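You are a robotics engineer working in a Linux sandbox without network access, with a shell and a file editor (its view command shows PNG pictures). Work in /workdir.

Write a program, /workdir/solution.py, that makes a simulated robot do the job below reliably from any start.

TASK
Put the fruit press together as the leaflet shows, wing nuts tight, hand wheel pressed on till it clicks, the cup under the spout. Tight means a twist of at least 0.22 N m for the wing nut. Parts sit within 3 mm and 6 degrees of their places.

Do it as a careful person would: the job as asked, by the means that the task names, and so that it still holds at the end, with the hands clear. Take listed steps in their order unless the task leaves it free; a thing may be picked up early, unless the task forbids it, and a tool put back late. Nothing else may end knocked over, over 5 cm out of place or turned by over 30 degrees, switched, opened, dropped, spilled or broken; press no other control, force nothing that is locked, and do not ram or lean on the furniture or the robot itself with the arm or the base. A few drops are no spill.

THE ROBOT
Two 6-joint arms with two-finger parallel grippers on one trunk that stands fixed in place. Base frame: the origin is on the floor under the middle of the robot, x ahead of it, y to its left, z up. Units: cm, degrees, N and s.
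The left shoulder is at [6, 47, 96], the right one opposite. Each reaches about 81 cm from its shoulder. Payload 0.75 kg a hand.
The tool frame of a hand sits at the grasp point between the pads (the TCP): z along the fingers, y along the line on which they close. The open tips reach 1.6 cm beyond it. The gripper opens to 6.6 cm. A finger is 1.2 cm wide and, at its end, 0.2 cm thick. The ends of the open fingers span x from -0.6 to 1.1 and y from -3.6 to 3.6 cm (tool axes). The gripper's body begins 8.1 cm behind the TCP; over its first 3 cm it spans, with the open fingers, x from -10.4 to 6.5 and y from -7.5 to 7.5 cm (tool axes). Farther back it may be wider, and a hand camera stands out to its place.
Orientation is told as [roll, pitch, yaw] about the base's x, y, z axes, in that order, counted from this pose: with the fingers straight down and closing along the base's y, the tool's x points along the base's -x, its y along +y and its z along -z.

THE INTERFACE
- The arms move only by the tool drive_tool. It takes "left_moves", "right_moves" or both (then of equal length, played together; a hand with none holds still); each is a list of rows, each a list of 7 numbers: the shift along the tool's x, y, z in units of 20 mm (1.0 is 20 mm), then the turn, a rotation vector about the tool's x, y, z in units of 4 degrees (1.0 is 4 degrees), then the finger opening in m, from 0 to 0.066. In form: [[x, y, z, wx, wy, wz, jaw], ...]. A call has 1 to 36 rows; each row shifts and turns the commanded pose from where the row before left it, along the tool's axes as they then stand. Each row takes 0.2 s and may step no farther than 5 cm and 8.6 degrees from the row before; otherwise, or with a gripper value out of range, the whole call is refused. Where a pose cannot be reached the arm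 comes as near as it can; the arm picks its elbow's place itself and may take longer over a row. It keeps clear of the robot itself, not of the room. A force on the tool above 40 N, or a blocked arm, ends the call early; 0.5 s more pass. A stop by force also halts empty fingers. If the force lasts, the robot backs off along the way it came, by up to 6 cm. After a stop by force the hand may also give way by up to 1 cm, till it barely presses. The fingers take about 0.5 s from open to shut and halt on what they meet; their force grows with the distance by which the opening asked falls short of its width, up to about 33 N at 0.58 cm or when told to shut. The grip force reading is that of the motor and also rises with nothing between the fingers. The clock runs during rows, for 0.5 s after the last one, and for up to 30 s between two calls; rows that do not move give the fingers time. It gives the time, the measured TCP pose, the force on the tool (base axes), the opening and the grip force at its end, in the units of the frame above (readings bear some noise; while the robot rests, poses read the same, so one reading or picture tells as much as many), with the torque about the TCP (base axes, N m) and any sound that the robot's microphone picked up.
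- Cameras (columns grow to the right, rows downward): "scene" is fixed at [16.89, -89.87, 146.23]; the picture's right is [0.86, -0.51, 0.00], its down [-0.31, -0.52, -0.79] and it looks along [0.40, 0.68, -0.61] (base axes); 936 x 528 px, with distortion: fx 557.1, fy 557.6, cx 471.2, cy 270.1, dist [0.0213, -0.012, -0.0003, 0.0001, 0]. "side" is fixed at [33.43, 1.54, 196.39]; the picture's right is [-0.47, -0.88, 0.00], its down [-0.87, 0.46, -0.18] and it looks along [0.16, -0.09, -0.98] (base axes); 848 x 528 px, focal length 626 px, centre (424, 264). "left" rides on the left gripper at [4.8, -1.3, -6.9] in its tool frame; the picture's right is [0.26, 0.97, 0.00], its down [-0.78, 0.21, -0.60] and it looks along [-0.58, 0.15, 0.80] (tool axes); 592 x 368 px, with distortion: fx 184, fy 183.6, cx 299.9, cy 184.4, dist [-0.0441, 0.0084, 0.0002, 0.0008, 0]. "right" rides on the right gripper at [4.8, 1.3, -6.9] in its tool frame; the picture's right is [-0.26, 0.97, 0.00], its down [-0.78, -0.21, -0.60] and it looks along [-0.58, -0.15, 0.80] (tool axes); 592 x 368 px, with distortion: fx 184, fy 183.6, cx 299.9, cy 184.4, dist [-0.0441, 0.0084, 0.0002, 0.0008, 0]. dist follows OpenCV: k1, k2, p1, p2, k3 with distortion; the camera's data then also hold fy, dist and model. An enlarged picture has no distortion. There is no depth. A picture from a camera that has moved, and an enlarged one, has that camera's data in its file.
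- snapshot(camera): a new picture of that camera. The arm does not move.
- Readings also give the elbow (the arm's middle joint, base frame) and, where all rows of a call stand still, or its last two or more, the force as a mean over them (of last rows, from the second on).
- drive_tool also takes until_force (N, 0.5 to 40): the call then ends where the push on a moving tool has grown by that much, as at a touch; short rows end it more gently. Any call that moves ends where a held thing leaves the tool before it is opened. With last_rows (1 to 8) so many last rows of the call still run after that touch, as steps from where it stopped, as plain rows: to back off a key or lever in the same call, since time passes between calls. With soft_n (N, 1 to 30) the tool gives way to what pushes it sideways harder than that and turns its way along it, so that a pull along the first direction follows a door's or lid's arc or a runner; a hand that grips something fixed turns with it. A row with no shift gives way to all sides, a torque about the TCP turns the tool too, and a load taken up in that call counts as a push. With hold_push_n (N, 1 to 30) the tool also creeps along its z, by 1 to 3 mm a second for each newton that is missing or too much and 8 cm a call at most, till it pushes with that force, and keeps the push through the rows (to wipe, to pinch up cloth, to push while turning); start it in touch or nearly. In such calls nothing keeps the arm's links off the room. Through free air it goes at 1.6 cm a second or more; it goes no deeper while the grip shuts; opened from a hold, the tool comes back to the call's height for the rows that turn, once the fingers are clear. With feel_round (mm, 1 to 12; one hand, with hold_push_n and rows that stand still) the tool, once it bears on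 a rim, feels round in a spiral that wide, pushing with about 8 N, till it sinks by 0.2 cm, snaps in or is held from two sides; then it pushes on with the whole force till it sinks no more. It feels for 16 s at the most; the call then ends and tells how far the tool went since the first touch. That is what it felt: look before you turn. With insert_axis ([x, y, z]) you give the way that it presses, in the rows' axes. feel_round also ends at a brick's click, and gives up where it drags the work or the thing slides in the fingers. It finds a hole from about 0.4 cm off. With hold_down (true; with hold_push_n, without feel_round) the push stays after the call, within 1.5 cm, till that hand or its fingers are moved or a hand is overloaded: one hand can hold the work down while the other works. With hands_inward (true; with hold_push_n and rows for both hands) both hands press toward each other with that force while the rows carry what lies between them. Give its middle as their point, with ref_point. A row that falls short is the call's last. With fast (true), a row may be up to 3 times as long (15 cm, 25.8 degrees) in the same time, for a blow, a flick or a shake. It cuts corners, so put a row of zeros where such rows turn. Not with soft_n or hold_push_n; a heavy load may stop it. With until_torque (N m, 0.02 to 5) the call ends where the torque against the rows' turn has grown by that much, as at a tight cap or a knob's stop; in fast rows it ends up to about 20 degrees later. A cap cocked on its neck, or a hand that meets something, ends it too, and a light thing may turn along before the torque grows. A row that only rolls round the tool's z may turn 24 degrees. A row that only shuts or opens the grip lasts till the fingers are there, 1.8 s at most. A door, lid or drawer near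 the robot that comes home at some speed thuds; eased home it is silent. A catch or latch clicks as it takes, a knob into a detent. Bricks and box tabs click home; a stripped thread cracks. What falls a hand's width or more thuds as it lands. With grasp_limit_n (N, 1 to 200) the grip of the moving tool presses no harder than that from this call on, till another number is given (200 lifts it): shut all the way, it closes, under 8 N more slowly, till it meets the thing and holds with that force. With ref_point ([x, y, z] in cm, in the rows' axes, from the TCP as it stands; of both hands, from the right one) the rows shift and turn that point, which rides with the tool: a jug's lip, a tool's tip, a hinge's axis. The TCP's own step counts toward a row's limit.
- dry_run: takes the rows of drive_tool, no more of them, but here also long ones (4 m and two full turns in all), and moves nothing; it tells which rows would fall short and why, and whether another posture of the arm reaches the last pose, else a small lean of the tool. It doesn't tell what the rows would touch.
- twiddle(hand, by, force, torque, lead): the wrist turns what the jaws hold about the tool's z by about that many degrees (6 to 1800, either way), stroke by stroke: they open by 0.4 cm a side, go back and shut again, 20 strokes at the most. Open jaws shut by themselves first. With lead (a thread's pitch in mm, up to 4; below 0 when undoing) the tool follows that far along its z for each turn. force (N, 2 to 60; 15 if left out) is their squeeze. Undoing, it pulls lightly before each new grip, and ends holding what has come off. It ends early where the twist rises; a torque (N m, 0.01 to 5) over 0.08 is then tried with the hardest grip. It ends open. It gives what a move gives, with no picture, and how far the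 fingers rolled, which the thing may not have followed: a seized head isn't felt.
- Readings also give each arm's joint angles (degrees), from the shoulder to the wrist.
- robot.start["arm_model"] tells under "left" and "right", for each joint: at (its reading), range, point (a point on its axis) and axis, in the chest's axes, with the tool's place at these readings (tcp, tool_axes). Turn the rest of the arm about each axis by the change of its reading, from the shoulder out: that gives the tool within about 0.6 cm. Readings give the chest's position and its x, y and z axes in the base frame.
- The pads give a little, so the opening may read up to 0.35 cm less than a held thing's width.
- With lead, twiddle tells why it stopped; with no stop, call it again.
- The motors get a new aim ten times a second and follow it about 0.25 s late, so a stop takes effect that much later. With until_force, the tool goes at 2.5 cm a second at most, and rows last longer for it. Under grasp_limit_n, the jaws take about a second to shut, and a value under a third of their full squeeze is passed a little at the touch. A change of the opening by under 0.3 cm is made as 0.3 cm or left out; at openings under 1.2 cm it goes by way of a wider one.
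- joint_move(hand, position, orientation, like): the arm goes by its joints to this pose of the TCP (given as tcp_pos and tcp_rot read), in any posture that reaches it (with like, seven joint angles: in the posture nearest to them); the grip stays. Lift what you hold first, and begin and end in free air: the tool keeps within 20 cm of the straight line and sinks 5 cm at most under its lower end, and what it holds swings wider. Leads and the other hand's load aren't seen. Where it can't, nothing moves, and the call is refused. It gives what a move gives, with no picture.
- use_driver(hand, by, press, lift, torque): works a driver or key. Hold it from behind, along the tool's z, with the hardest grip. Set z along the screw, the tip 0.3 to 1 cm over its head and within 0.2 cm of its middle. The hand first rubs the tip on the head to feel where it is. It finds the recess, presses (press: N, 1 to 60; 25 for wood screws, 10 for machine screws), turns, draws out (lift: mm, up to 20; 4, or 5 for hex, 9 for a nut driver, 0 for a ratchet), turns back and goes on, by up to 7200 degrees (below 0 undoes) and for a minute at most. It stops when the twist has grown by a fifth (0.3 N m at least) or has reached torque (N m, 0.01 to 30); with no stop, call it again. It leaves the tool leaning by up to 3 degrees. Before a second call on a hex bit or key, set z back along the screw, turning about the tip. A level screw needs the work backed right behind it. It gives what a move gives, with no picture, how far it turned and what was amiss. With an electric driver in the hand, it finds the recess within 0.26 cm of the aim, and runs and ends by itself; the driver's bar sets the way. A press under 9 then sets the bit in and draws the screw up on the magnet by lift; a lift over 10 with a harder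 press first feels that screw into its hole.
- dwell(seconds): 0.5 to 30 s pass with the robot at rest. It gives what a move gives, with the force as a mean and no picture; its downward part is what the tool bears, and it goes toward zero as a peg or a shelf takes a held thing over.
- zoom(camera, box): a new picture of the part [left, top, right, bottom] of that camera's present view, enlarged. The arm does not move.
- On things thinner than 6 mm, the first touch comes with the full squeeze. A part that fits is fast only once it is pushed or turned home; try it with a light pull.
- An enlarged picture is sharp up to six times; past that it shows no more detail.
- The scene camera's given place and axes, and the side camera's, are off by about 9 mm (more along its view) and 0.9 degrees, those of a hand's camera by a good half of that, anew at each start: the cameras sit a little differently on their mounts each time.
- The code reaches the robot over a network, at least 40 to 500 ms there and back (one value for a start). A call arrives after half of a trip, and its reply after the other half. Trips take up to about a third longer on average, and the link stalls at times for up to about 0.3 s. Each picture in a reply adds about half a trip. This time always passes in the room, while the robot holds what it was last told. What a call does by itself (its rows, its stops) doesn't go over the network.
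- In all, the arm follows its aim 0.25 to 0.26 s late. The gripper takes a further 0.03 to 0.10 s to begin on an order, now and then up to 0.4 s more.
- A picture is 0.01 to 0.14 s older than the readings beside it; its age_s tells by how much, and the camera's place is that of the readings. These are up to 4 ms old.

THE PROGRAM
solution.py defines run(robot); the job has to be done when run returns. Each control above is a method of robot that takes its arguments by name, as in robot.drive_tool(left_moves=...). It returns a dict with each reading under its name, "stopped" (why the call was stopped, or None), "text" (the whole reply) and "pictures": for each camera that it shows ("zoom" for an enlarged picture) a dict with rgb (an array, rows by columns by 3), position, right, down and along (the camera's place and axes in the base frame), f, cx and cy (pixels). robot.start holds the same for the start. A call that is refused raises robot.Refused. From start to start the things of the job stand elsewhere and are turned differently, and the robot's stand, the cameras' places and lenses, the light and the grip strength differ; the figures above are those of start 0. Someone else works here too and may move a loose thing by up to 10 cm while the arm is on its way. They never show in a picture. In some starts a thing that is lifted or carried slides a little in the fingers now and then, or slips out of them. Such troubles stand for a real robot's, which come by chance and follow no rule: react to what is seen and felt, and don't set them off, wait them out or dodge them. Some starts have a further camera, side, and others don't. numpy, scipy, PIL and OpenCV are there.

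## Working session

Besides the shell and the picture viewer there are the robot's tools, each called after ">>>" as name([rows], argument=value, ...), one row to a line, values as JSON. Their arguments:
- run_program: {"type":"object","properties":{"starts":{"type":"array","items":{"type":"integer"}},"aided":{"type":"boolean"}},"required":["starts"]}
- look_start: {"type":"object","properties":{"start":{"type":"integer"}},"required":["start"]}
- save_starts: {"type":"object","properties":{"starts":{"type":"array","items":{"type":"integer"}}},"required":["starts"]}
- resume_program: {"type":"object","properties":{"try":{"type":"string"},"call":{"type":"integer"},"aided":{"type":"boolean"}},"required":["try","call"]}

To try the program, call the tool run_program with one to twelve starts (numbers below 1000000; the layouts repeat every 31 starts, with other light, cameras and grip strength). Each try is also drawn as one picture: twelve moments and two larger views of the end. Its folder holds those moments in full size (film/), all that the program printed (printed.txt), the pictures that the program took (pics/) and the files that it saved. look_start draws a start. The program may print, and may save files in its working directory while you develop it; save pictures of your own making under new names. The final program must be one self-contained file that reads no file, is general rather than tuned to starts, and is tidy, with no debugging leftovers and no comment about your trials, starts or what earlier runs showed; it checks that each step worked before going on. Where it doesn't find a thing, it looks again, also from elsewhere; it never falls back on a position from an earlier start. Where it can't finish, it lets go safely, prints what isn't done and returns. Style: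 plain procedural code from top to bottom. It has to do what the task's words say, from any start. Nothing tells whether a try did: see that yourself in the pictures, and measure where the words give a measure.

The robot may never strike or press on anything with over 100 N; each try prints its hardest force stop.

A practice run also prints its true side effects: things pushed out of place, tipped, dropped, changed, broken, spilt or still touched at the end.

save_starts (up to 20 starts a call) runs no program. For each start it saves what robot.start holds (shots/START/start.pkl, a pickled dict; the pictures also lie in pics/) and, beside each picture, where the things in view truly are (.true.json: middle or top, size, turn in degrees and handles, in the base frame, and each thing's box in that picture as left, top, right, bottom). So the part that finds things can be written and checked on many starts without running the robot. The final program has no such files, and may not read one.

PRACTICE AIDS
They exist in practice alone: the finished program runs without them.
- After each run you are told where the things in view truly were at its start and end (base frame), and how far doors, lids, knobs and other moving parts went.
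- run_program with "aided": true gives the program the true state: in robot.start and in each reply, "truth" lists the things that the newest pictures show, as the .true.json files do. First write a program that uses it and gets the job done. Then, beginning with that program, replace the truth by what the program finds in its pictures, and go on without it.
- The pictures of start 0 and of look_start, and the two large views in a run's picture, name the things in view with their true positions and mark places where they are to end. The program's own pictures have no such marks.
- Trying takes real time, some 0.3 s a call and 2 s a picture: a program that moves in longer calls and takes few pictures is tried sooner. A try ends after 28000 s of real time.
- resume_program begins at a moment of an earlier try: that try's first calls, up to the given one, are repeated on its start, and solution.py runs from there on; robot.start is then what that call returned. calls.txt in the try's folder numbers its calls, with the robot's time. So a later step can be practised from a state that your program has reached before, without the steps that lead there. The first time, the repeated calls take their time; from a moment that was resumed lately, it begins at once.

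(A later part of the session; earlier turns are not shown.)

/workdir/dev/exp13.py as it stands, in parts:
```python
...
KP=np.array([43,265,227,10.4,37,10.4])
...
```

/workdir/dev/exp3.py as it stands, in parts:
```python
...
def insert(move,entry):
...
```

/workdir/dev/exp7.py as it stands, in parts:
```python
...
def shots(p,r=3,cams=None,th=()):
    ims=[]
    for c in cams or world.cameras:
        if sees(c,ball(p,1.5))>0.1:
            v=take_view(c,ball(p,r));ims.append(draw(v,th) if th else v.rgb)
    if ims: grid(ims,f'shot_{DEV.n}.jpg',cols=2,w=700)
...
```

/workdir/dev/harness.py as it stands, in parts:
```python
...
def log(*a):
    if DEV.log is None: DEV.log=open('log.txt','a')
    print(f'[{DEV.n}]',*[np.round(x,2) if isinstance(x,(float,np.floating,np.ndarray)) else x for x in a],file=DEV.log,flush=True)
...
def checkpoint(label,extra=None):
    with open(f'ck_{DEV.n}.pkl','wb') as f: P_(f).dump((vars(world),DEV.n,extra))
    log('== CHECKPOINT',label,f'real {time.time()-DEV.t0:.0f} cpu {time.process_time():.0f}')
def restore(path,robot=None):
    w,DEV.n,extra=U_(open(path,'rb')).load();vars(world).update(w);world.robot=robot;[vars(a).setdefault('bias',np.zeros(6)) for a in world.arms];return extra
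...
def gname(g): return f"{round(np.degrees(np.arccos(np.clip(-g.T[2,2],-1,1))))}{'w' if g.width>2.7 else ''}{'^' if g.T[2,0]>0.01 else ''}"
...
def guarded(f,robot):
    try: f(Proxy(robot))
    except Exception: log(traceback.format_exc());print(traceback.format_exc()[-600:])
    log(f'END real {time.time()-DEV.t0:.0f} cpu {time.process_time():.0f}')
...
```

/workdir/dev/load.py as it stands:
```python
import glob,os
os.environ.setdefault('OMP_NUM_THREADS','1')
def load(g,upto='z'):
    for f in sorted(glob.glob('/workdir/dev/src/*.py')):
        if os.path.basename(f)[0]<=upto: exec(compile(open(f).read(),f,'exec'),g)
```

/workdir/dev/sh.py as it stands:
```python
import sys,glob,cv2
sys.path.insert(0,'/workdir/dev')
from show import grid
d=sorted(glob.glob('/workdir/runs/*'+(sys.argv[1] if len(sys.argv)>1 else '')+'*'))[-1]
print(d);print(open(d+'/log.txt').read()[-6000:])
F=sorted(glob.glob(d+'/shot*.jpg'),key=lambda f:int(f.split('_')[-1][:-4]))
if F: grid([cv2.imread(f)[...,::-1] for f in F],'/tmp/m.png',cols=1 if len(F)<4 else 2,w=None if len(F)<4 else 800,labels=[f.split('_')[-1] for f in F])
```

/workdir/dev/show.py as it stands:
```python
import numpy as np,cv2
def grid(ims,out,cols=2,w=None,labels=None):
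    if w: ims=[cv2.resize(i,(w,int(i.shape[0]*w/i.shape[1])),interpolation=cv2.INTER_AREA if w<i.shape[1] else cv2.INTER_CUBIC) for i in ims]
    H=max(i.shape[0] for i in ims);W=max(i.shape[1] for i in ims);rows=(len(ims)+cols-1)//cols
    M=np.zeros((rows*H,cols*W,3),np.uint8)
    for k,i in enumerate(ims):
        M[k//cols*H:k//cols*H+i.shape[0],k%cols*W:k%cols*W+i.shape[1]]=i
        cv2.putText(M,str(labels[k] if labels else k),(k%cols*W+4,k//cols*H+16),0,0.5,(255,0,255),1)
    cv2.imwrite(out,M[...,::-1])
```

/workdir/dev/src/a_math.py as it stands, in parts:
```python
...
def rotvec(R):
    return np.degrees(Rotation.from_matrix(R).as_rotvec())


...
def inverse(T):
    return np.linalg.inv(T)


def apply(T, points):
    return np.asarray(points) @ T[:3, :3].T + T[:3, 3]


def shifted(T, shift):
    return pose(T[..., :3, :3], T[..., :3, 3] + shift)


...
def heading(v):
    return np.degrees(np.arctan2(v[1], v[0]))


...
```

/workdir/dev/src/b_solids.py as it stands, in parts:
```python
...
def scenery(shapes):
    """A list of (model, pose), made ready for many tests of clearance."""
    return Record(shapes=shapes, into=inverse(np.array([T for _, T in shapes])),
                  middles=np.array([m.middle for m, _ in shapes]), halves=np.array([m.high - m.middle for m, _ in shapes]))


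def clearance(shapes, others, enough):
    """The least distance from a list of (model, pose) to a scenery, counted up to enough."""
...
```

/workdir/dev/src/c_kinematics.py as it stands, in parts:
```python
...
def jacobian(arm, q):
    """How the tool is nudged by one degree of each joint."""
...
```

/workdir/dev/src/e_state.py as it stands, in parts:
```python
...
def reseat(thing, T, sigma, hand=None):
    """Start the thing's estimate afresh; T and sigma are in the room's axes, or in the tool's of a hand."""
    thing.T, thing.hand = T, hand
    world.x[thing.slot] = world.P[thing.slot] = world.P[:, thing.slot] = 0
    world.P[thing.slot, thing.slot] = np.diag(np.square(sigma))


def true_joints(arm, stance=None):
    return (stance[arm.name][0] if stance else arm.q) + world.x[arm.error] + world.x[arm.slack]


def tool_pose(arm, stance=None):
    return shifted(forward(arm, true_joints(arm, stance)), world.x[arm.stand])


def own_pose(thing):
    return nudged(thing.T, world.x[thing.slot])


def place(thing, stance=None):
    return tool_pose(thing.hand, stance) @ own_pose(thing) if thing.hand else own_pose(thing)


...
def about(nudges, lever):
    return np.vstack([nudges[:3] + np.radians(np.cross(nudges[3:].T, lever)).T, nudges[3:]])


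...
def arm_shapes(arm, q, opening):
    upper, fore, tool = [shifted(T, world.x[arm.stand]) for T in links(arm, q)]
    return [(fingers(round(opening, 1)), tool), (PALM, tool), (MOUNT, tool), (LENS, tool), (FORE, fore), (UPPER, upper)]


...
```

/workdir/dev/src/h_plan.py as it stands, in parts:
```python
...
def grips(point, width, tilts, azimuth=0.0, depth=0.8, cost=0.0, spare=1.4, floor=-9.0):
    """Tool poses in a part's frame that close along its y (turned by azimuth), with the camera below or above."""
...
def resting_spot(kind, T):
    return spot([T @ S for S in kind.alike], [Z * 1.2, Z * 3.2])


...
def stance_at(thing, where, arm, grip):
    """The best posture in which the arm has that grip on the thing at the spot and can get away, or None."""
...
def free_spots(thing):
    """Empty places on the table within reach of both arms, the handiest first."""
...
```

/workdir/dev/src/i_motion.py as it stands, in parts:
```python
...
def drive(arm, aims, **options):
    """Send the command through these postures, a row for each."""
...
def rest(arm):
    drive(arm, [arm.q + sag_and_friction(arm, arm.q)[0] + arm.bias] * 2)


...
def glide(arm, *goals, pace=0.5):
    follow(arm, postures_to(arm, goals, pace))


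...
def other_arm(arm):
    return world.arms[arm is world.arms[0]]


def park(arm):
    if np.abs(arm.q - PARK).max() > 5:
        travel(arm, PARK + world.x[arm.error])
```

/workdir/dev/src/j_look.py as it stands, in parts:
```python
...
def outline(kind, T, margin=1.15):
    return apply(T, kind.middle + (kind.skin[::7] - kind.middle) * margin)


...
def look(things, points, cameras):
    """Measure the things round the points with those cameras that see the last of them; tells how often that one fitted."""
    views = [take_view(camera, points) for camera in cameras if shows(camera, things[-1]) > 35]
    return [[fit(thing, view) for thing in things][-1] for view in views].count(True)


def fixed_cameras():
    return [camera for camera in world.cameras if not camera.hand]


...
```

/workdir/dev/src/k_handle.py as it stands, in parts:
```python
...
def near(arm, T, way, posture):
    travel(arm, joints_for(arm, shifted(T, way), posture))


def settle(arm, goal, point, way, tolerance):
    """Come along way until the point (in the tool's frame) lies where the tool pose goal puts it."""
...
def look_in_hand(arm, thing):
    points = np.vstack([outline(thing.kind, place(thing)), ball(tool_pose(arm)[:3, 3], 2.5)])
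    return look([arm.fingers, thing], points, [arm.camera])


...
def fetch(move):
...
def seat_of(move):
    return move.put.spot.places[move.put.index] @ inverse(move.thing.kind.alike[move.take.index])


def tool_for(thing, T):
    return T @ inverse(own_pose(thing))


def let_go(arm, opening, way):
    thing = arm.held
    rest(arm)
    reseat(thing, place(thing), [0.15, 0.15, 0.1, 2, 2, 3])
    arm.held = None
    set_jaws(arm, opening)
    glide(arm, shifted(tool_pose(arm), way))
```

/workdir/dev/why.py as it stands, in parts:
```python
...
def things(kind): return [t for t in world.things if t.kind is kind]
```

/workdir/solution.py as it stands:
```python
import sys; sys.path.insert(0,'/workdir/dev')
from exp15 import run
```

```bash
cd /workdir; python3 dev/sh.py
```

```text
/workdir/runs/038_start24
[134] right 42 1.41 [-24.79  22.75 158.88 -38.63 -43.26  -1.54] [48.39 32.49 60.94 -8.26 45.19 12.27]
[145] held 2.48 [ 0.02  0.   -0.23 -0.74  0.32 -0.28]
[148]   fit left f238 base 115 q0.63 s0.8 [ 0.03 -0.04  0.11 -0.05 -0.13 -0.07]
[148]   fit left f238 yoke 350 q0.78 s3.0 [-0.01  0.05 -0.07 -0.11  0.3   0.34]
[150]   fit right f441 base 22 q0.69 s0.3 [ 0.    0.03  0.05  0.08 -0.02 -0.  ]
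[150]   fit right f441 yoke 121 q0.86 s1.8 [-0.08  0.01  0.09  0.06  0.17  0.31]
[150]   fit right f441 wheel 350 q0.75 s0.4 [-0.   -0.    0.   -0.    0.04  0.08]
[150] far [-26.64   2.52  36.65]
[161]   fit scene f3504 base 43 q0.82 s0.4 [ 0.  0.  0.  0. -0.  0.]
[161]   fit scene f3504 yoke 342 q0.88 s2.3 [-0.02  0.06  0.04  0.01 -0.04  0.04]
[161]   fit scene f3504 wheel 344 q0.87 s1.7 [ 0.04 -0.   -0.01 -0.21 -0.17 -0.17]
[161]   fit right f440 base 22 q0.64 s1.5 [ 0.08 -0.07  0.04 -0.07 -0.11 -0.07]
[161]   fit right f440 yoke 99 q0.78 s1.2 [ 0.05 -0.05  0.04 -0.05 -0.12  0.02]
[161]   fit right f440 wheel 350 q0.72 s0.5 [-0.   -0.    0.   -0.01  0.03  0.05]
[161]   fit left f761 yoke 73 q0.69 s0.9 [ 0.02  0.01  0.01 -0.01  0.    0.01]
[161]   fit left f761 wheel 350 q0.71 s2.3 [-0.   -0.01 -0.03  0.    0.01  0.02]
[161]   fit side f4089 base 34 q0.70 s0.8 [ 0.01  0.01  0.01  0.   -0.01  0.  ]
[161]   fit side f4089 yoke 55 q0.68 s1.2 [-0.02  0.01 -0.01 -0.01 -0.02  0.02]
[161]   fit side f4089 wheel 145 q0.90 s1.3 [ 0.01  0.02  0.01 -0.03  0.03 -0.05]
[161] looked [-1.78 -2.95 18.04]
[169] settled [-2.45 -2.33 17.16] [ 2.74  0.09  0.73  0.05 -0.48  0.42]
[170] peck [ 0.36 -3.08 11.65]
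[171] peck [-1.3  -1.26 10.14]
[172] down [-0.76 -1.87  4.  ] [-0.64 -1.45 -0.62] [7.0, -4.2, 11.7]
[172] == CHECKPOINT on real 103 cpu 3
[172] END real 103 cpu 3
```

View /tmp/m.png

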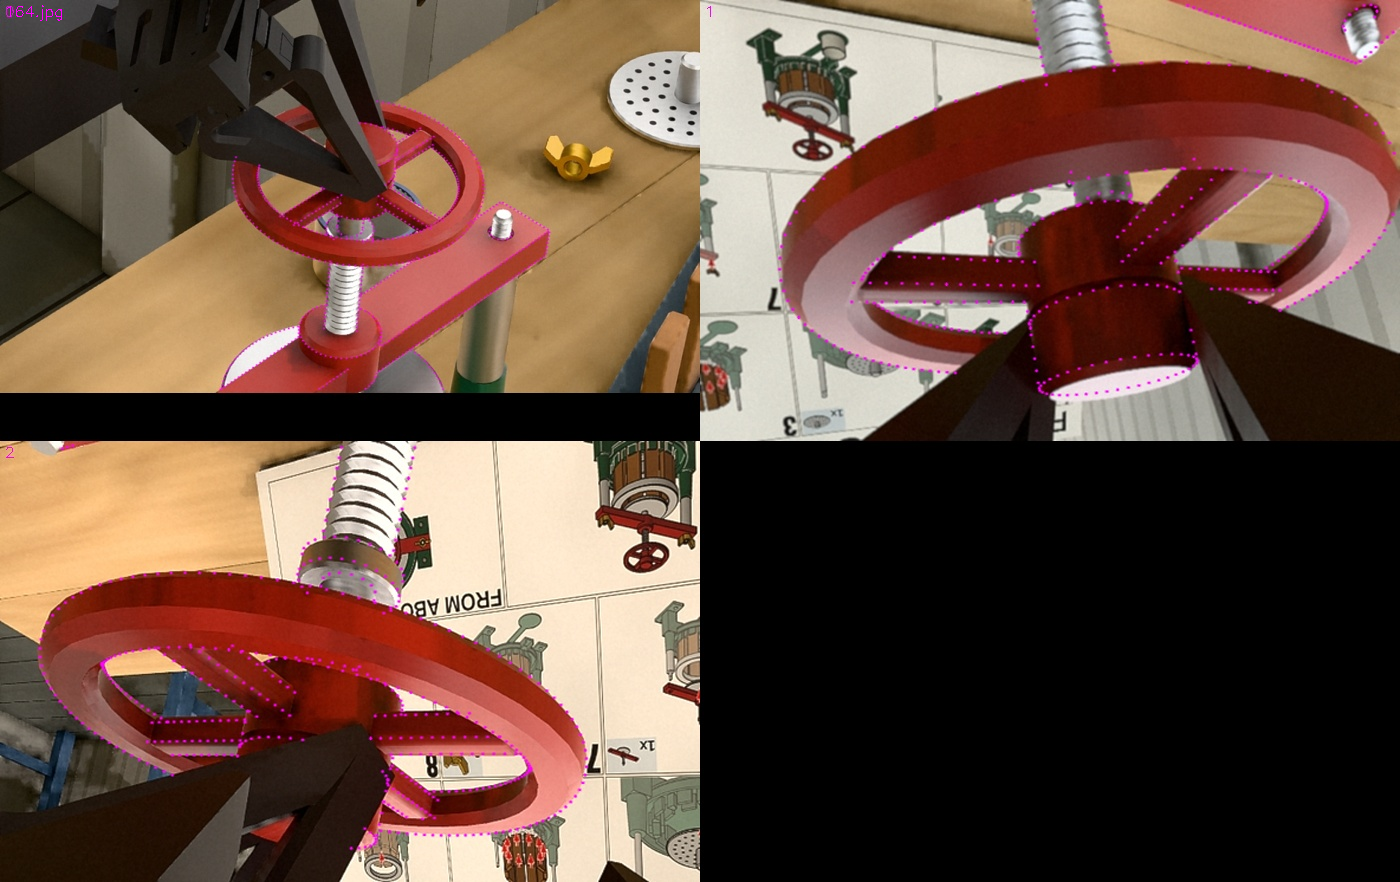

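```bash
cd /workdir; ls runs/038_start24 runs/038_start24/film; cat > /tmp/c.py <<'E'
import sys;sys.path.insert(0,'/workdir/dev')
from harness import *
m=restore('/workdir/runs/038_start24/ck_172.pkl')
a=m.arm;o=other_arm(a)
A=arm_shapes(a,true_joints(a),a.opening);B=arm_shapes(o,true_joints(o),o.opening)
for i,s in enumerate(A): print(i,[round(clearance([s],scenery([b]),5),2) for b in B])
print([round(clearance([(m.thing.kind,place(m.thing))],scenery([b]),5),2) for b in B])
E
python3 /tmp/c.py; tail -20 runs/038_start24/calls.txt | cut -c1-200
```

```text
runs/038_start24:
calls.txt
ck_172.pkl
film
film.png
log.txt
ov
pics
printed.txt
shot_164.jpg
solution.py

runs/038_start24/film:
00_263s.png
01_263s.png
02_278s.png
03_278s.png
04_292s.png
05_292s.png
06_308s.png
07_308s.png
08_326s.png
09_326s.png
10_338s.png
11_338s.png
0 [np.float64(1.98), 5, 5, 5, 5, 5]
1 [np.float64(0.26), np.float64(2.64), np.float64(4.98), 5, 5, 5]
2 [np.float64(4.85), 5, np.float64(2.48), 5, 5, 5]
3 [np.float64(3.96), 5, 5, 5, 5, 5]
4 [5, 5, 5, 5, 5, 5]
5 [5, 5, 5, 5, 5, 5]
[np.float64(3.49), 5, 5, 5, 5, 5]
153 305.5 s drive_tool
154 308.1 s drive_tool
155 310.7 s drive_tool
156 313.3 s drive_tool
157 314.5 s drive_tool
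158 314.8 s zoom
159 315.2 s zoom
160 315.6 s zoom
161 316.1 s zoom
162 317.0 s zoom
163 317.4 s zoom
164 317.9 s zoom
165 320.6 s drive_tool
166 323.2 s drive_tool
167 325.8 s drive_tool
168 328.4 s drive_tool
169 331.0 s drive_tool
170 333.6 s drive_tool
171 336.2 s drive_tool
172 337.6 s drive_tool
```

View /workdir/runs/038_start24/film.png

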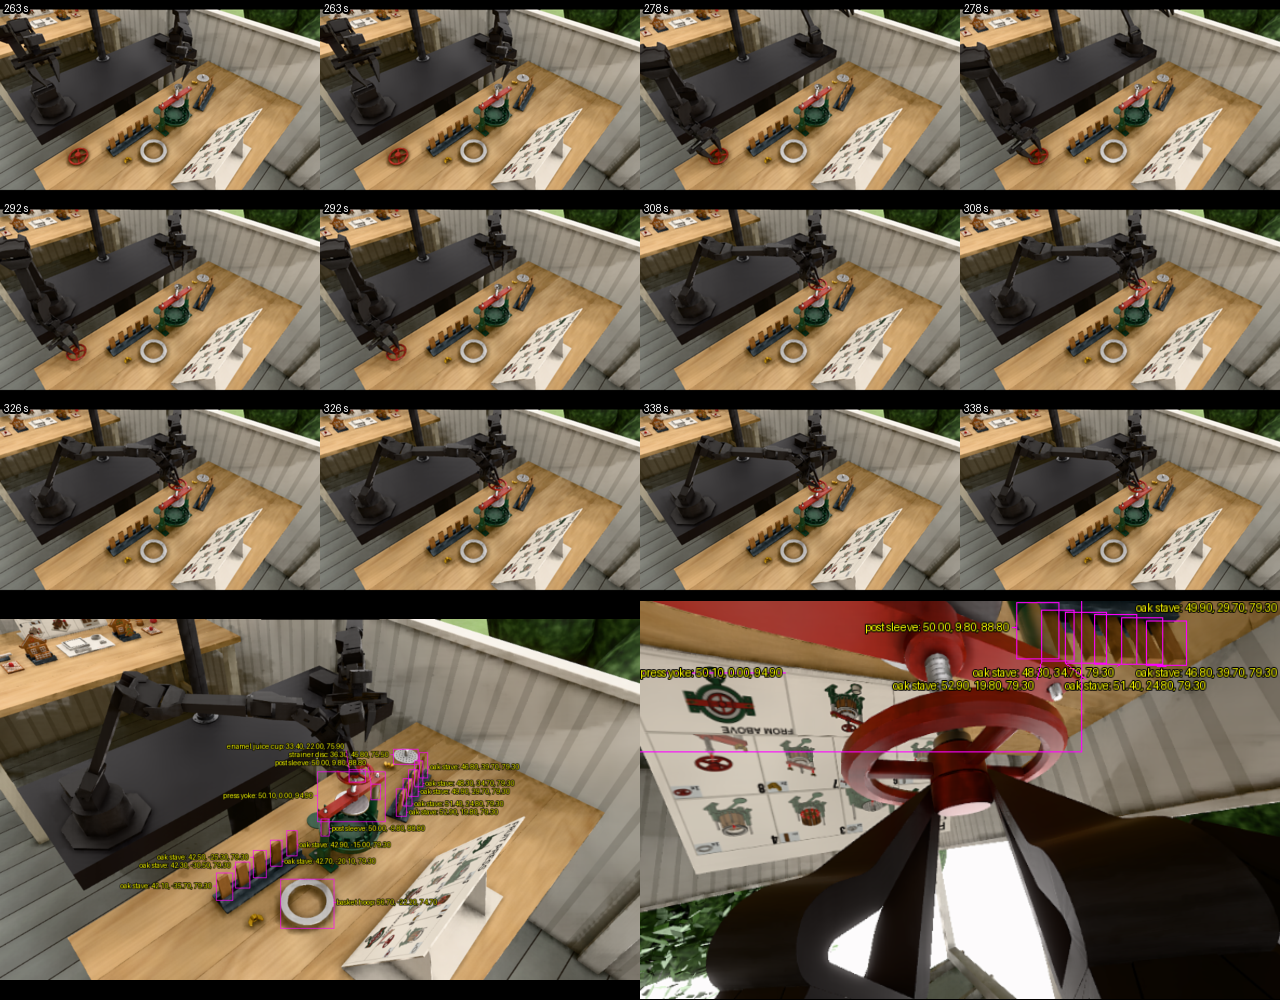

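```bash
cd /workdir/dev; cat > exp17.py <<'E'
from exp13 import *
def offsets(arm,F,point):
    J=about(jacobian(arm,arm.q),point-tool_pose(arm)[:3,3])[:3];return np.degrees(np.degrees(J).T@F/100/KP)
def main(robot):
    m=restore('/workdir/runs/038_start24/ck_172.pkl',robot);DEV.fits=False
    arm,t=m.arm,m.thing;o=other_arm(arm);yoke=things(YOKE)[0]
    glide(o,shifted(tool_pose(o),[-3,5,0]));rest(o)
    err=lambda: apply(inverse(place(yoke)@at(z=PIN_FOOT)),place(t)[:3,3])*10
    arm.bias*=0;rest(arm);log('start',err())
    base=arm.aim.copy();p=place(t)[:3,3];last=0
    for F in range(5,51,5):
        r=drive(arm,[base+offsets(arm,-Z*f,p) for f in (F-3.3,F-1.7,F,F)]);log(F,err(),r['right_ft_force'],r['right_ft_torque'],arm.opening)
        if r['stopped'] or 'click' in r['text']: break
    drive(arm,[arm.aim+(base-arm.aim)*s for s in np.linspace(0,1,6)]);log('back',err())
    checkpoint('pressed',m)
    let_go(arm,m.grip.opening,m.put.way)
    DEV.fits=True;look([world.base,yoke,t],outline(WHEEL,place(t)),world.cameras);log('seen',err())
    shots(apply(place(yoke),Z*PIN_TOP)+[0,0,3.5],6,None,[t,yoke])
    checkpoint('free',m)
def run(robot): guarded(main,robot)
E
sed -i 's/exp15/exp17/' ../solution.py
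```

```text
(no output)
```

>>> resume_program(try="038_start24", call=172, aided=true)

```text
start 24: the program ran to its end; ended at 367 s after 23 calls; force stops 1, the hardest at 47 N; side effects: none; picture: runs/039_start24/film.png
truly, at the start (base frame, cm): oak stave middle [46.8, 39.7, 79.3], turned -73.0 degrees; oak stave middle [48.3, 34.7, 79.3], turned -73.0 degrees; oak stave middle [49.9, 29.7, 79.3], turned -73.0 degrees; oak stave middle [51.4, 24.8, 79.3], turned -73.0 degrees; oak stave middle [52.9, 19.8, 79.3], turned -73.0 degrees; oak stave middle [42.9, -15.0, 79.3], turned -92.0 degrees; oak stave middle [42.7, -20.1, 79.3], turned -92.0 degrees; oak stave middle [42.5, -25.3, 79.3], turned -92.0 degrees; oak stave middle [42.3, -30.5, 79.3], turned -92.0 degrees; oak stave middle [42.1, -35.7, 79.3], turned -92.0 degrees; post sleeve middle [30.8, 30.0, 77.0], turned 165.0 degrees; post sleeve middle [29.5, 10.4, 77.0], turned -160.0 degrees; strainer disc middle [36.3, 45.8, 75.5], turned 2.0 degrees; basket hoop middle [56.7, -22.2, 74.7], turned -113.0 degrees; press yoke middle [67.0, 37.6, 79.3], turned -68.0 degrees; enamel juice cup middle [33.4, 22.0, 75.9], turned 28.0 degrees
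truly, at the end (base frame, cm): oak stave middle [46.8, 39.7, 79.3], turned -73.0 degrees; oak stave middle [48.3, 34.7, 79.3], turned -73.0 degrees; oak stave middle [49.9, 29.7, 79.3], turned -73.0 degrees; oak stave middle [51.4, 24.8, 79.3], turned -73.0 degrees; oak stave middle [52.9, 19.8, 79.3], turned -73.0 degrees; oak stave middle [42.9, -15.0, 79.3], turned -92.0 degrees; oak stave middle [42.7, -20.1, 79.3], turned -92.0 degrees; oak stave middle [42.5, -25.3, 79.3], turned -92.0 degrees; oak stave middle [42.3, -30.5, 79.3], turned -92.0 degrees; oak stave middle [42.1, -35.7, 79.3], turned -92.0 degrees; post sleeve middle [50.0, 9.8, 88.8], turned 111.0 degrees; post sleeve middle [50.0, -9.9, 88.8], turned 177.0 degrees; strainer disc middle [36.3, 45.8, 75.5], turned 2.0 degrees; basket hoop middle [56.7, -22.2, 74.7], turned -113.0 degrees; press yoke middle [49.9, 0.0, 94.9], turned -90.0 degrees; enamel juice cup middle [33.4, 22.0, 75.9], turned 28.0 degrees
```

```bash
cd /workdir; python3 dev/sh.py
```

```text
/workdir/runs/039_start24
[175] start [-0.65 -0.66  2.38]
[176] 5 [ 0.1  -0.97  2.26] [1.2, 0.4, 4.3] [0.15, -0.15, 0.05] 2.48
[177] 10 [ 0.68 -1.66  2.25] [4.7, 4.6, 9.2] [0.11, -0.27, 0.07] 2.48
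[178] 15 [ 1.38 -3.14  2.2 ] [5.4, 5.3, 14.2] [0.11, -0.31, 0.06] 2.48
[179] TEXT drive_tool None heard: snap
[179] 20 [ 1.55 -6.    0.95] [4.5, 4.9, 17.2] [0.1, -0.47, -0.06] 2.48
[180] 25 [ 2.12 -8.3  -0.39] [6.6, 8.3, 23.0] [0.17, -0.47, -0.02] 2.52
[181] 30 [ 2.61 -9.49 -0.94] [6.3, 5.0, 28.1] [0.21, -0.62, 0.2] 2.52
[182] 35 [  2.63 -11.08  -1.12] [7.3, 7.7, 33.2] [-0.16, -0.91, 0.17] 2.52
[183] TEXT drive_tool stopped in row 4 (right hand): the force on the tool passed its limit at 47 N (the readings are from after the stop); the commanded pose is now the measured one stops so far: 1, the hardest at 47 N | stopped in row 4 (right hand): the force on the tool passed its limit at 47 N (the readings are from after the stop); the commanded pose is now the measured one
[183] 40 [  2.   -11.09  -1.33] [3.9, 4.9, 0.9] [-0.31, 0.03, -0.09] 2.52
[184] TEXT drive_tool None stops so far: 1, the hardest at 47 N
[184] back [-0.09 -3.55  3.83]
[184] == CHECKPOINT pressed real 138 cpu 1
[185] TEXT drive_tool None stops so far: 1, the hardest at 47 N
[186] TEXT drive_tool None stops so far: 1, the hardest at 47 N
[187] TEXT drive_tool None stops so far: 1, the hardest at 47 N
[191]   fit scene f3504 base 61 q0.79 s0.9 [-0.01  0.01  0.01  0.   -0.    0.  ]
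[191]   fit scene f3504 yoke 350 q0.77 s1.2 [ 0.   -0.01 -0.01  0.   -0.    0.02]
[191]   fit scene f3504 wheel 350 q0.88 s3.2 [ 0.47  0.01 -0.13 -0.71 -0.35  2.34]
[191]   fit right f539 base 26 q0.74 s1.2 [ 0.07  0.11  0.17  0.24 -0.15  0.  ]
[191]   fit right f539 yoke 248 q0.87 s1.1 [ 0.06  0.08  0.12  0.15 -0.18  0.08]
[191]   fit right f539 wheel 350 q0.80 s1.5 [-0.04  0.07 -0.06  0.19  0.   -0.13]
[191]   fit left f1079 yoke 25 q0.72 s1.2 [-0.04 -0.07  0.02 -0.11  0.05 -0.04]
[191]   fit left f1079 wheel 350 q0.74 s1.3 [-0.04 -0.04  0.02 -0.02  0.13  0.04]
[191]   fit side f4108 base 174 q0.70 s0.5 [ 0.01  0.    0.    0.01 -0.01  0.  ]
[191]   fit side f4108 yoke 215 q0.84 s1.7 [-0.01 -0.01 -0.   -0.04 -0.02  0.05]
[191]   fit side f4108 wheel 308 q0.81 s0.7 [ 0.   -0.01  0.    0.    0.01 -0.01]
[191] seen [ 0.23 -0.19  1.  ]
[195] == CHECKPOINT free real 154 cpu 2
[195] END real 154 cpu 2
```

```bash
cd /workdir; python3 dev/sh.py | tail -3
```

```text
[195] == CHECKPOINT free real 154 cpu 2
[195] END real 154 cpu 2
```

View /tmp/m.png

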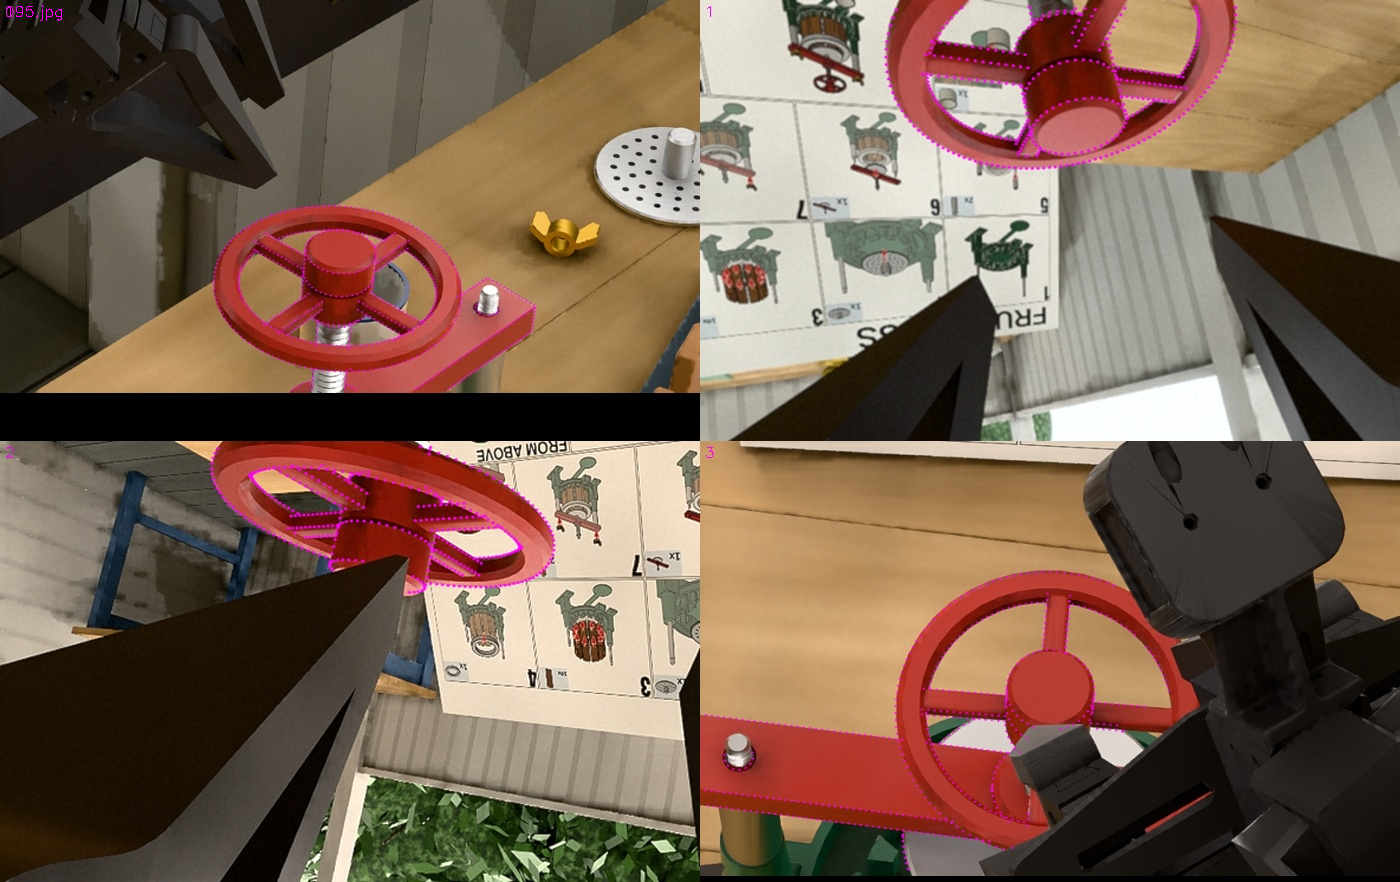

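```bash
cd /workdir/dev; cat t_plan.py t_pock.py why.py exp4.py; cat layouts.py | head -40
```

```text
from dbg import *
L={**pickle.load(open('lay_a.pkl','rb')),**pickle.load(open('lay_b.pkl','rb'))}
K={k.name:k for k in (BASE,LEAFLET,RACK,STAVE,STRAINER,HOOP,SLEEVE,YOKE,NUT,WHEEL,CUP)}
def desc(ms):
    if not ms: return 'NONE'
    return '+'.join(f"{m.arm.name[0]}{round(np.degrees(np.arccos(-m.grip.T[2,2])))}{'w' if m.grip.width>2.7 else ''}{'^' if m.grip.T[2,0]>0.01 else ''}:{m.cost:.0f}" for m in ms)
def setup(s):
    set_up(Record(start=pickle.load(open(f'../shots/{s}/start.pkl','rb'))))
    B=[T for n,T in L[s] if n=='base'][0]
    for n,T in L[s]:
        if n=='leaflet': T=at(B[0,3]+21,B[1,3],74)
        if n=='base': T=at(*(np.round(B[:2,3]/5)*5),74)
        world.things.append(new_thing(K[n],T,STANDING))
        if n=='base': world.base=world.things[-1]
    for a in world.arms: a.q=PARK.copy()
def do(kind,target):
    c=[t for t in world.things if t.kind is kind and not t.seated];t0=time.time()
    P=[(best_move(t,resting_spot(kind,place(t)),target)) for t in c];P=[p for p in P if p and p.cost<=11]
    if P: ms=[min(P,key=lambda m:m.cost)]
    else:
        t=min(c,key=lambda t:norm(place(t)[:3,3]-target.places[0][:3,3]));ms=plan_moves(t,target)
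    t=ms[0].thing if ms else c[0];reseat(t,target.places[0],STANDING);t.seated=True
    print(kind.name[:3],desc(ms),end=' ',flush=True)
if __name__=='__main__':
  for s in map(int,sys.argv[1:]):
    setup(s);t0=time.time();print(s,place(world.base)[:2,3],end=' ')
    do(STRAINER,spot(seats(STRAINER,0,0,TRAY_FLOOR+.1),[Z*1.2,Z*2.6]))
    d=np.array([[norm(pocket_spot(k).places[0][:3,3]-a.shoulder) for a in world.arms] for k in range(10)]);o=np.argsort(d[:,0]-d[:,1]);far=np.zeros(10);far[o[:5]]=d[o[:5],0];far[o[5:]]=d[o[5:],1]
    for k in np.argsort(-far): do(STAVE,pocket_spot(k))
    do(HOOP,spot(seats(HOOP,0,0,13.8),[Z*1.5,Z*3]))
    for y in (1,-1): do(SLEEVE,spot(seats(SLEEVE,0,y*POST_Y,COLUMN_TOP+.1),[Z*4,Z*8.8]))
    do(YOKE,spot(seats(YOKE,0,0,15.6,90),[Z*1.5,Z*3]))
    for y in (1,-1): do(NUT,spot(seats(NUT,0,y*POST_Y,20.0),[Z*1,Z*2]))
    do(WHEEL,spot(seats(WHEEL,0,0,24.9),[Z*1,Z*2]))
    do(CUP,spot(seats(CUP,PAD_X,0,PAD_TOP+.1),[Z*.4-X*2,Z*.4-X*4.5,Z*3-X*5]))
    print(round(time.time()-t0),'s')
from why import *
for px,py in ((45,0),(45,-10),(50,0),(50,-5),(50,-10),(55,0),(55,-5),(55,-10),(60,-5),(60,-10),(65,5),(65,0)):
    if hash((px,py))%1==0 and (len(sys.argv)<2 or (px in (45,55,65))==(sys.argv[1]=='a')):
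        setup(0);world.things[:]=[world.base];reseat(world.base,at(px,py,74),STANDING)
        S=[new_thing(STAVE,pocket_spot(k).places[0]@at(z=-.1),STANDING) for k in range(10)];print(px,py)
        for a in world.arms:
            row=[]
            for k in range(10):
                cell=[]
                for full in (1,0):
                    world.things[:]=[world.base]+(S if full else []);w=pocket_spot(k);best=None
                    for b,g in sorted([(g.cost+reaches(w,a,g)[2].min(),g) for g in STAVE.grips],key=lambda x:x[0]):
                        if b>=(best[0] if best else 99): break
                        s=stance_at(S[k],w,a,g)
                        if s and (not best or s.cost+g.cost<best[0]): best=(s.cost+g.cost,gname(g)+'_'*(s.index//2))
                    cell.append(f'{best[1]}:{best[0]:.0f}' if best else '-')
                row.append(cell[0] if cell[0]==cell[1] else '/'.join(cell))
            print('  ',a.name[0],' '.join(f'{k}){c}' for k,c in enumerate(row) if c!='-'),flush=True)
from harness import *
NAMES=['fing','palm','mount','lens','fore']
def why(thing,where,arm,label=''):
    out=[]
    for g in thing.kind.grips:
        tools,Q,c=reaches(where,arm,g)
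        if not np.isfinite(c.min()): continue
        s=stance_at(thing,where,arm,g)
        if s: out.append(f'{gname(g)}={s.cost:.1f}');continue
        k=c.argmin();oth=[t for t in world.things if t is not thing];sh=arm_shapes(arm,Q[k],g.opening)[:5]
        O=list(zip([t.kind.name for t in oth]+['table','wall','trunk','self'],shapes_of(oth)+room()+[(thing.kind,where.places[k])]))
        d,n=min((clearance([a],scenery([o]),2)-(0.5 if i else 0),NAMES[i]+'/'+on) for i,a in enumerate(sh) for on,o in O)
        out.append(f'{gname(g)}:{n}{d:.1f}')
    print(label,arm.name,' '.join(out))
def things(kind): return [t for t in world.things if t.kind is kind]
from exp3 import *
from why import things
def shot(thing,r=9):
    for c in fixed_cameras():
        v=take_view(c,ball(place(thing)[:3,3],r));cv2.imwrite(f'shot_{DEV.n}.jpg',v.rgb[...,::-1])
def main(robot):
    restore(SRC,robot)
    for t in things(STAVE):
        if t.seated:
            k=int(heading(place(t)[:2,3]-place(world.base)[:2,3])%360//36);reseat(t,pocket_spot(k).places[0]@at(z=-.1),[.05,.05,.02,.5,.5,1])
    t=[t for t in things(STAVE) if not t.seated][0];ms=plan_moves(t,pocket_spot(1))
    if ms: do(t,pocket_spot(1),1.82,ms);reseat(t,pocket_spot(1).places[0]@at(z=-.1),[.05,.05,.02,.5,.5,1])
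    DEV.fits=True
    t=things(HOOP)[0];do(t,spot(seats(HOOP,0,0,13.3),[Z*1.5,Z*3]),1.23);shot(t)
    for y,t in zip((1,-1),things(SLEEVE)[::-1]):
        do(t,spot(seats(SLEEVE,0,y*POST_Y,COLUMN_TOP+.1),[Z*4,Z*8.8]),8.23);shot(t)
    t=things(YOKE)[0];do(t,spot(seats(YOKE,0,0,15.6,90),[Z*1.5,Z*3]),2.31);shot(t,13)
SRC='/workdir/runs/023_start24/ck_318.pkl'
def run(robot): guarded(main,robot)
# rough layouts of all 31 starts for offline planning tests
from dbg import *
import json
KIND={'oak stave':STAVE,'post sleeve':SLEEVE,'strainer disc':STRAINER,'basket hoop':HOOP,'press yoke':YOKE,'enamel juice cup':CUP}
out={}
for s in map(int,sys.argv[2:]):
    st=pickle.load(open(f'../shots/{s}/start.pkl','rb'));set_up(Record(start=st));tr={}
    for c in ('side','scene','left','right'):
        for t in json.load(open(f'../shots/{s}/pics/000_{c}.true.json'))['things']: tr[tuple(t['centre'])]=t
    tr=list(tr.values())
    for t in tr: world.things.append(new_thing(KIND[t['name']],at(*t['centre'][:2],t['foot_top_z'][0],t['yaw']),[.03,.03,.03,.1,.1,.5]))
    for side in (1,-1):
        S=sorted([t for t in tr if 'stave' in t['name']],key=lambda t:side*t['centre'][1])[:5];world.things.append(new_thing(RACK,at(*S[2]['centre'][:2],74,S[2]['yaw']),[.03,.03,.03,.1,.1,.5]))
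    V=[]
    for c in world.cameras:
        v=make_view(c,st['pictures'][c.name]);V.append(v)
        if c.hand: believe(measure(c.hand.fingers,v))
        for t in sorted(world.things,key=lambda t:-t.kind.radius)[:8]:
            f=measure(t,v)
            if f and f.quality>0.55 and f.count>60: believe(f)
    sc=[]
    for kind in (BASE,LEAFLET,WHEEL,NUT,NUT):
        T,q=search(kind,V)[0];world.things.append(new_thing(kind,T,STANDING));sc.append(q)
    out[s]=[(t.kind.name,place(t)) for t in world.things]
    print(s,len(tr),[(t.kind.name[0],*place(t)[:2,3].round().astype(int).tolist(),round(heading(place(t)[:,0])),round(float(q),1)) for t,q in zip(world.things[-5:],sc)],flush=True)
pickle.dump(out,open(sys.argv[1],'wb'))
```

```bash
cd /workdir/dev; cat > exp18.py <<'E'
from exp13 import *
import harness
H=harness.G
def hold2(arm,thing,grip):
    reseat(thing,inverse(tool_pose(arm))@place(thing),[.25,.2,.25,6,6,6],arm);arm.held=thing
H['hold']=hold2
def main(robot):
    restore('/workdir/runs/027_start24/ck_134.pkl',robot);DEV.fits=False
    used=[]
    for phi in (20,36,48,58):
        w=2.7*np.cos(np.radians(phi))+.94*np.sin(np.radians(phi))
        STAVE.grips=[g for s in (1,-1) for g in grips([0,0,8.0],w,(66,74,82),90+s*phi,0.5,spare=1.4)]
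        P=[]
        for t in things(STAVE):
            if any(t is u for u in used): continue
            src=resting_spot(STAVE,place(t))
            for a in world.arms:
                for g in STAVE.grips:
                    s=stance_at(t,src,a,g)
                    if s: P.append((s.cost+g.cost,t,a,g,s))
        c,t,arm,g,s=min(P,key=lambda p:p[0]);used.append(t)
        m=Record(thing=t,arm=arm,grip=g,take=s);log('PHI',phi,'w',w,arm.name,gname(g),c,s.q)
        park(other_arm(arm))
        g.width=w
        try: fetch(m)
        except Setback as e: log('SETBACK',e,arm.opening);continue
        nominal=STAVE.alike[s.index]@g.T
        def state(): 
            D=nominal@own_pose(t);return np.r_[D[:3,3],rotvec(D[:3,:3])]
        look_in_hand(arm,t);log('held',arm.opening,state())
        shots(apply(place(t),[0,0,7]),3,[arm.camera],[t])
        src=resting_spot(STAVE,at(0,0,74))
        for k,stop in enumerate(free_spots(t)):
            put=stance_at(t,stop,arm,g)
            if put or k>150: break
        if not put: log('no spot');return
        m.put=put;T=seat_of(m);log('spot',T[:3,3],heading(T[:,0]))
        near(arm,tool_for(t,T),Z*2.5,put.q);rest(arm)
        reseat(t,own_pose(t),[.1,.1,.1,3,3,3],arm);look_in_hand(arm,t);log('carried',arm.opening,state())
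        glide(arm,tool_for(t,shifted(T,Z*1)));settle(arm,tool_for(t,shifted(T,Z*.5)),own_pose(t)[:3,3],Z*.8,.2)
        glide(arm,tool_for(t,shifted(T,Z*-.5)));log('down',gap(T,place(t)))
        let_go(arm,g.opening,put.way);reseat(t,T,[.4,.4,.02,.5,.5,8])
        log('stands',look([t],outline(STAVE,place(t)),[arm.camera]+fixed_cameras()),gap(T,place(t)))
def run(robot): guarded(main,robot)
E
sed -i 's/exp17/exp18/' ../solution.py
```

```text
(no output)
```

>>> resume_program(try="027_start24", call=134, aided=true)

```text
start 24: the program ran to its end; ended at 388 s after 57 calls; force stops 0; side effects: none; picture: runs/040_start24/film.png
truly, at the start (base frame, cm): oak stave middle [46.8, 39.7, 79.3], turned -73.0 degrees; oak stave middle [48.3, 34.7, 79.3], turned -73.0 degrees; oak stave middle [49.9, 29.7, 79.3], turned -73.0 degrees; oak stave middle [51.4, 24.8, 79.3], turned -73.0 degrees; oak stave middle [52.9, 19.8, 79.3], turned -73.0 degrees; oak stave middle [42.9, -15.0, 79.3], turned -92.0 degrees; oak stave middle [42.7, -20.1, 79.3], turned -92.0 degrees; oak stave middle [42.5, -25.3, 79.3], turned -92.0 degrees; oak stave middle [42.3, -30.5, 79.3], turned -92.0 degrees; oak stave middle [42.1, -35.7, 79.3], turned -92.0 degrees; post sleeve middle [30.8, 30.0, 77.0], turned 165.0 degrees; post sleeve middle [29.5, 10.4, 77.0], turned -160.0 degrees; strainer disc middle [36.3, 45.8, 75.5], turned 2.0 degrees; basket hoop middle [56.7, -22.2, 74.7], turned -113.0 degrees; press yoke middle [67.0, 37.6, 79.3], turned -68.0 degrees; enamel juice cup middle [33.4, 22.0, 75.9], turned 28.0 degrees
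truly, at the end (base frame, cm): oak stave middle [46.3, 39.8, 79.3], turned -15.0 degrees; oak stave middle [52.4, 39.1, 79.3], turned -11.0 degrees; oak stave middle [57.8, 38.1, 79.3], turned -11.0 degrees; oak stave middle [62.9, 37.1, 79.3], turned -11.0 degrees; oak stave middle [74.4, 36.7, 74.5], turned -103.0 degrees; oak stave middle [54.0, -20.5, 79.3], turned -138.0 degrees; oak stave middle [50.2, -24.0, 79.3], turned -138.0 degrees; oak stave middle [46.3, -27.5, 79.3], turned -138.0 degrees; oak stave middle [42.1, -30.7, 79.3], turned -135.0 degrees; oak stave middle [28.2, 0.1, 78.5], turned -11.0 degrees; post sleeve middle [50.0, 9.7, 88.8], turned 111.0 degrees; post sleeve middle [50.0, -9.8, 88.8], turned 177.0 degrees; strainer disc middle [36.3, 45.8, 75.5], turned 2.0 degrees; basket hoop middle [69.3, -32.3, 74.7], turned -76.0 degrees; press yoke middle [50.0, 0.1, 94.9], turned -90.0 degrees; enamel juice cup middle [33.4, 22.0, 75.9], turned 28.0 degrees
```

```bash
cd /workdir; python3 dev/sh.py
```

```text
/workdir/runs/040_start24
[134] PHI 20 w 2.86 right 66w 1.84 [ 17.11  23.88 151.54  -1.   -61.44   0.1 ]
[147] held 2.7 [-0.22  0.05  0.2   0.26  0.76  0.45]
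[148] spot [28.73  0.   74.  ] -180.0
[153] carried 2.7 [-0.26  0.06  0.18  0.06  0.91  0.36]
[156] down [ 0.13  0.29  0.08  0.84  0.   -0.15]
[162]   misfit scene stave 115 q0.35 s1.2 [-0.17 -0.07  0.    0.06  0.04  0.15]
[162] stands 2 [ 0.22  0.38  0.01 -0.96 -0.39  5.42]
[162] PHI 36 w 2.74 left 66w 1.99 [ -2.28  24.52 143.93  18.44 -54.93  -3.97]
[174] SETBACK the fingers missed the stave 4.18
[174] PHI 48 w 2.51 right 66 2.06 [  8.08  24.44 143.3  -42.33 -56.64   9.  ]
[186] SETBACK the fingers missed the stave 3.92
[186] PHI 58 w 2.23 left 74 3.33 [-58.    58.22  68.6    5.2  -20.88  -4.31]
[191]   misfit left stave 76 q0.42 s3.3 [-0.05 -0.18  0.51 -0.64 -0.38 -1.57]
[191] SETBACK the stave is not where it was 3.66
[191] END real 124 cpu 7
```

View /workdir/runs/040_start24/film.png

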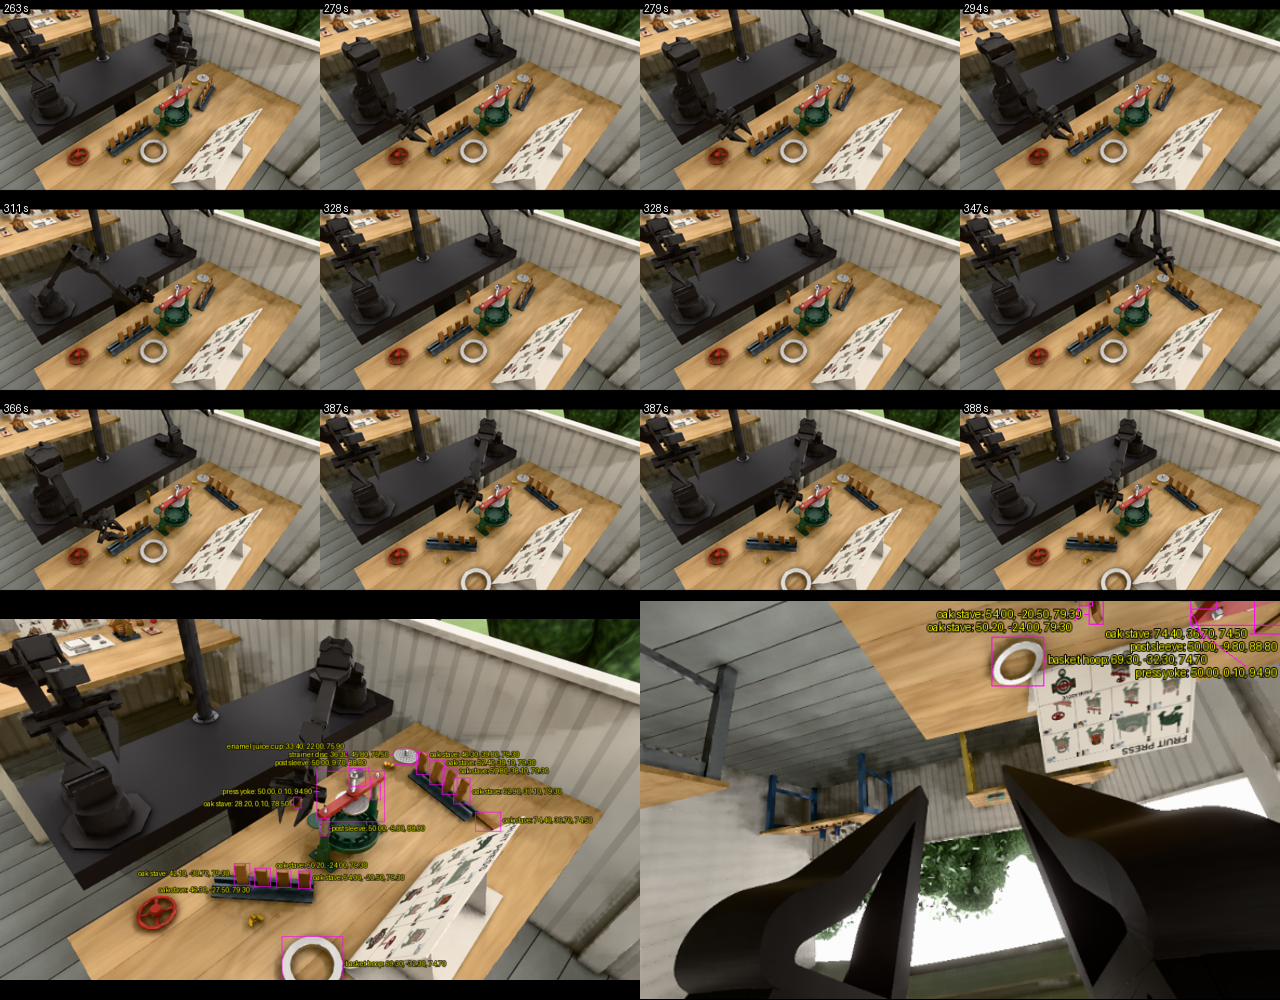

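```bash
cd /workdir/runs/040_start24; ls pics bad; tail -58 calls.txt | tr '\n' ';'
```

```text
bad:
161_scene_stave.jpg
191_left_stave.jpg

pics:
167_zoom.json
167_zoom.png
170_zoom.json
170_zoom.png
177_zoom.json
177_zoom.png
178_zoom.json
178_zoom.png
179_zoom.json
179_zoom.png
185_zoom.json
185_zoom.png
193_zoom.json
193_zoom.png
194_zoom.json
194_zoom.png
195_zoom.json
195_zoom.png
200_zoom.json
200_zoom.png
202_zoom.json
202_zoom.png
213_zoom.json
213_zoom.png
215_zoom.json
215_zoom.png
228_zoom.json
228_zoom.png
134 267.5 s drive_tool;135 269.4 s drive_tool;136 275.9 s drive_tool;137 276.2 s zoom;138 278.6 s drive_tool;139 278.9 s zoom;140 280.7 s drive_tool;141 283.3 s drive_tool;142 285.9 s drive_tool;143 288.5 s drive_tool;144 289.9 s drive_tool;145 292.3 s drive_tool;146 292.6 s zoom;147 293.1 s zoom;148 293.6 s zoom;149 295.2 s drive_tool;150 300.1 s drive_tool;151 304.9 s drive_tool;152 306.1 s drive_tool;153 306.4 s zoom;154 308.1 s drive_tool;155 310.7 s drive_tool;156 312.1 s drive_tool;157 313.2 s drive_tool;158 314.6 s drive_tool;159 317.4 s drive_tool;160 317.7 s zoom;161 318.1 s zoom;162 318.6 s zoom;163 326.2 s drive_tool;164 327.6 s drive_tool;165 331.6 s drive_tool;166 331.9 s zoom;167 334.1 s drive_tool;168 334.4 s zoom;169 336.2 s drive_tool;170 338.8 s drive_tool;171 341.4 s drive_tool;172 342.8 s drive_tool;173 344.2 s drive_tool;174 346.8 s drive_tool;175 350.4 s drive_tool;176 351.9 s drive_tool;177 356.3 s drive_tool;178 356.6 s zoom;179 358.6 s drive_tool;180 358.9 s zoom;181 360.7 s drive_tool;182 363.3 s drive_tool;183 365.9 s drive_tool;184 367.3 s drive_tool;185 368.7 s drive_tool;186 371.2 s drive_tool;187 373.0 s drive_tool;188 377.2 s drive_tool;189 378.6 s drive_tool;190 387.1 s drive_tool;191 387.4 s zoom;
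```

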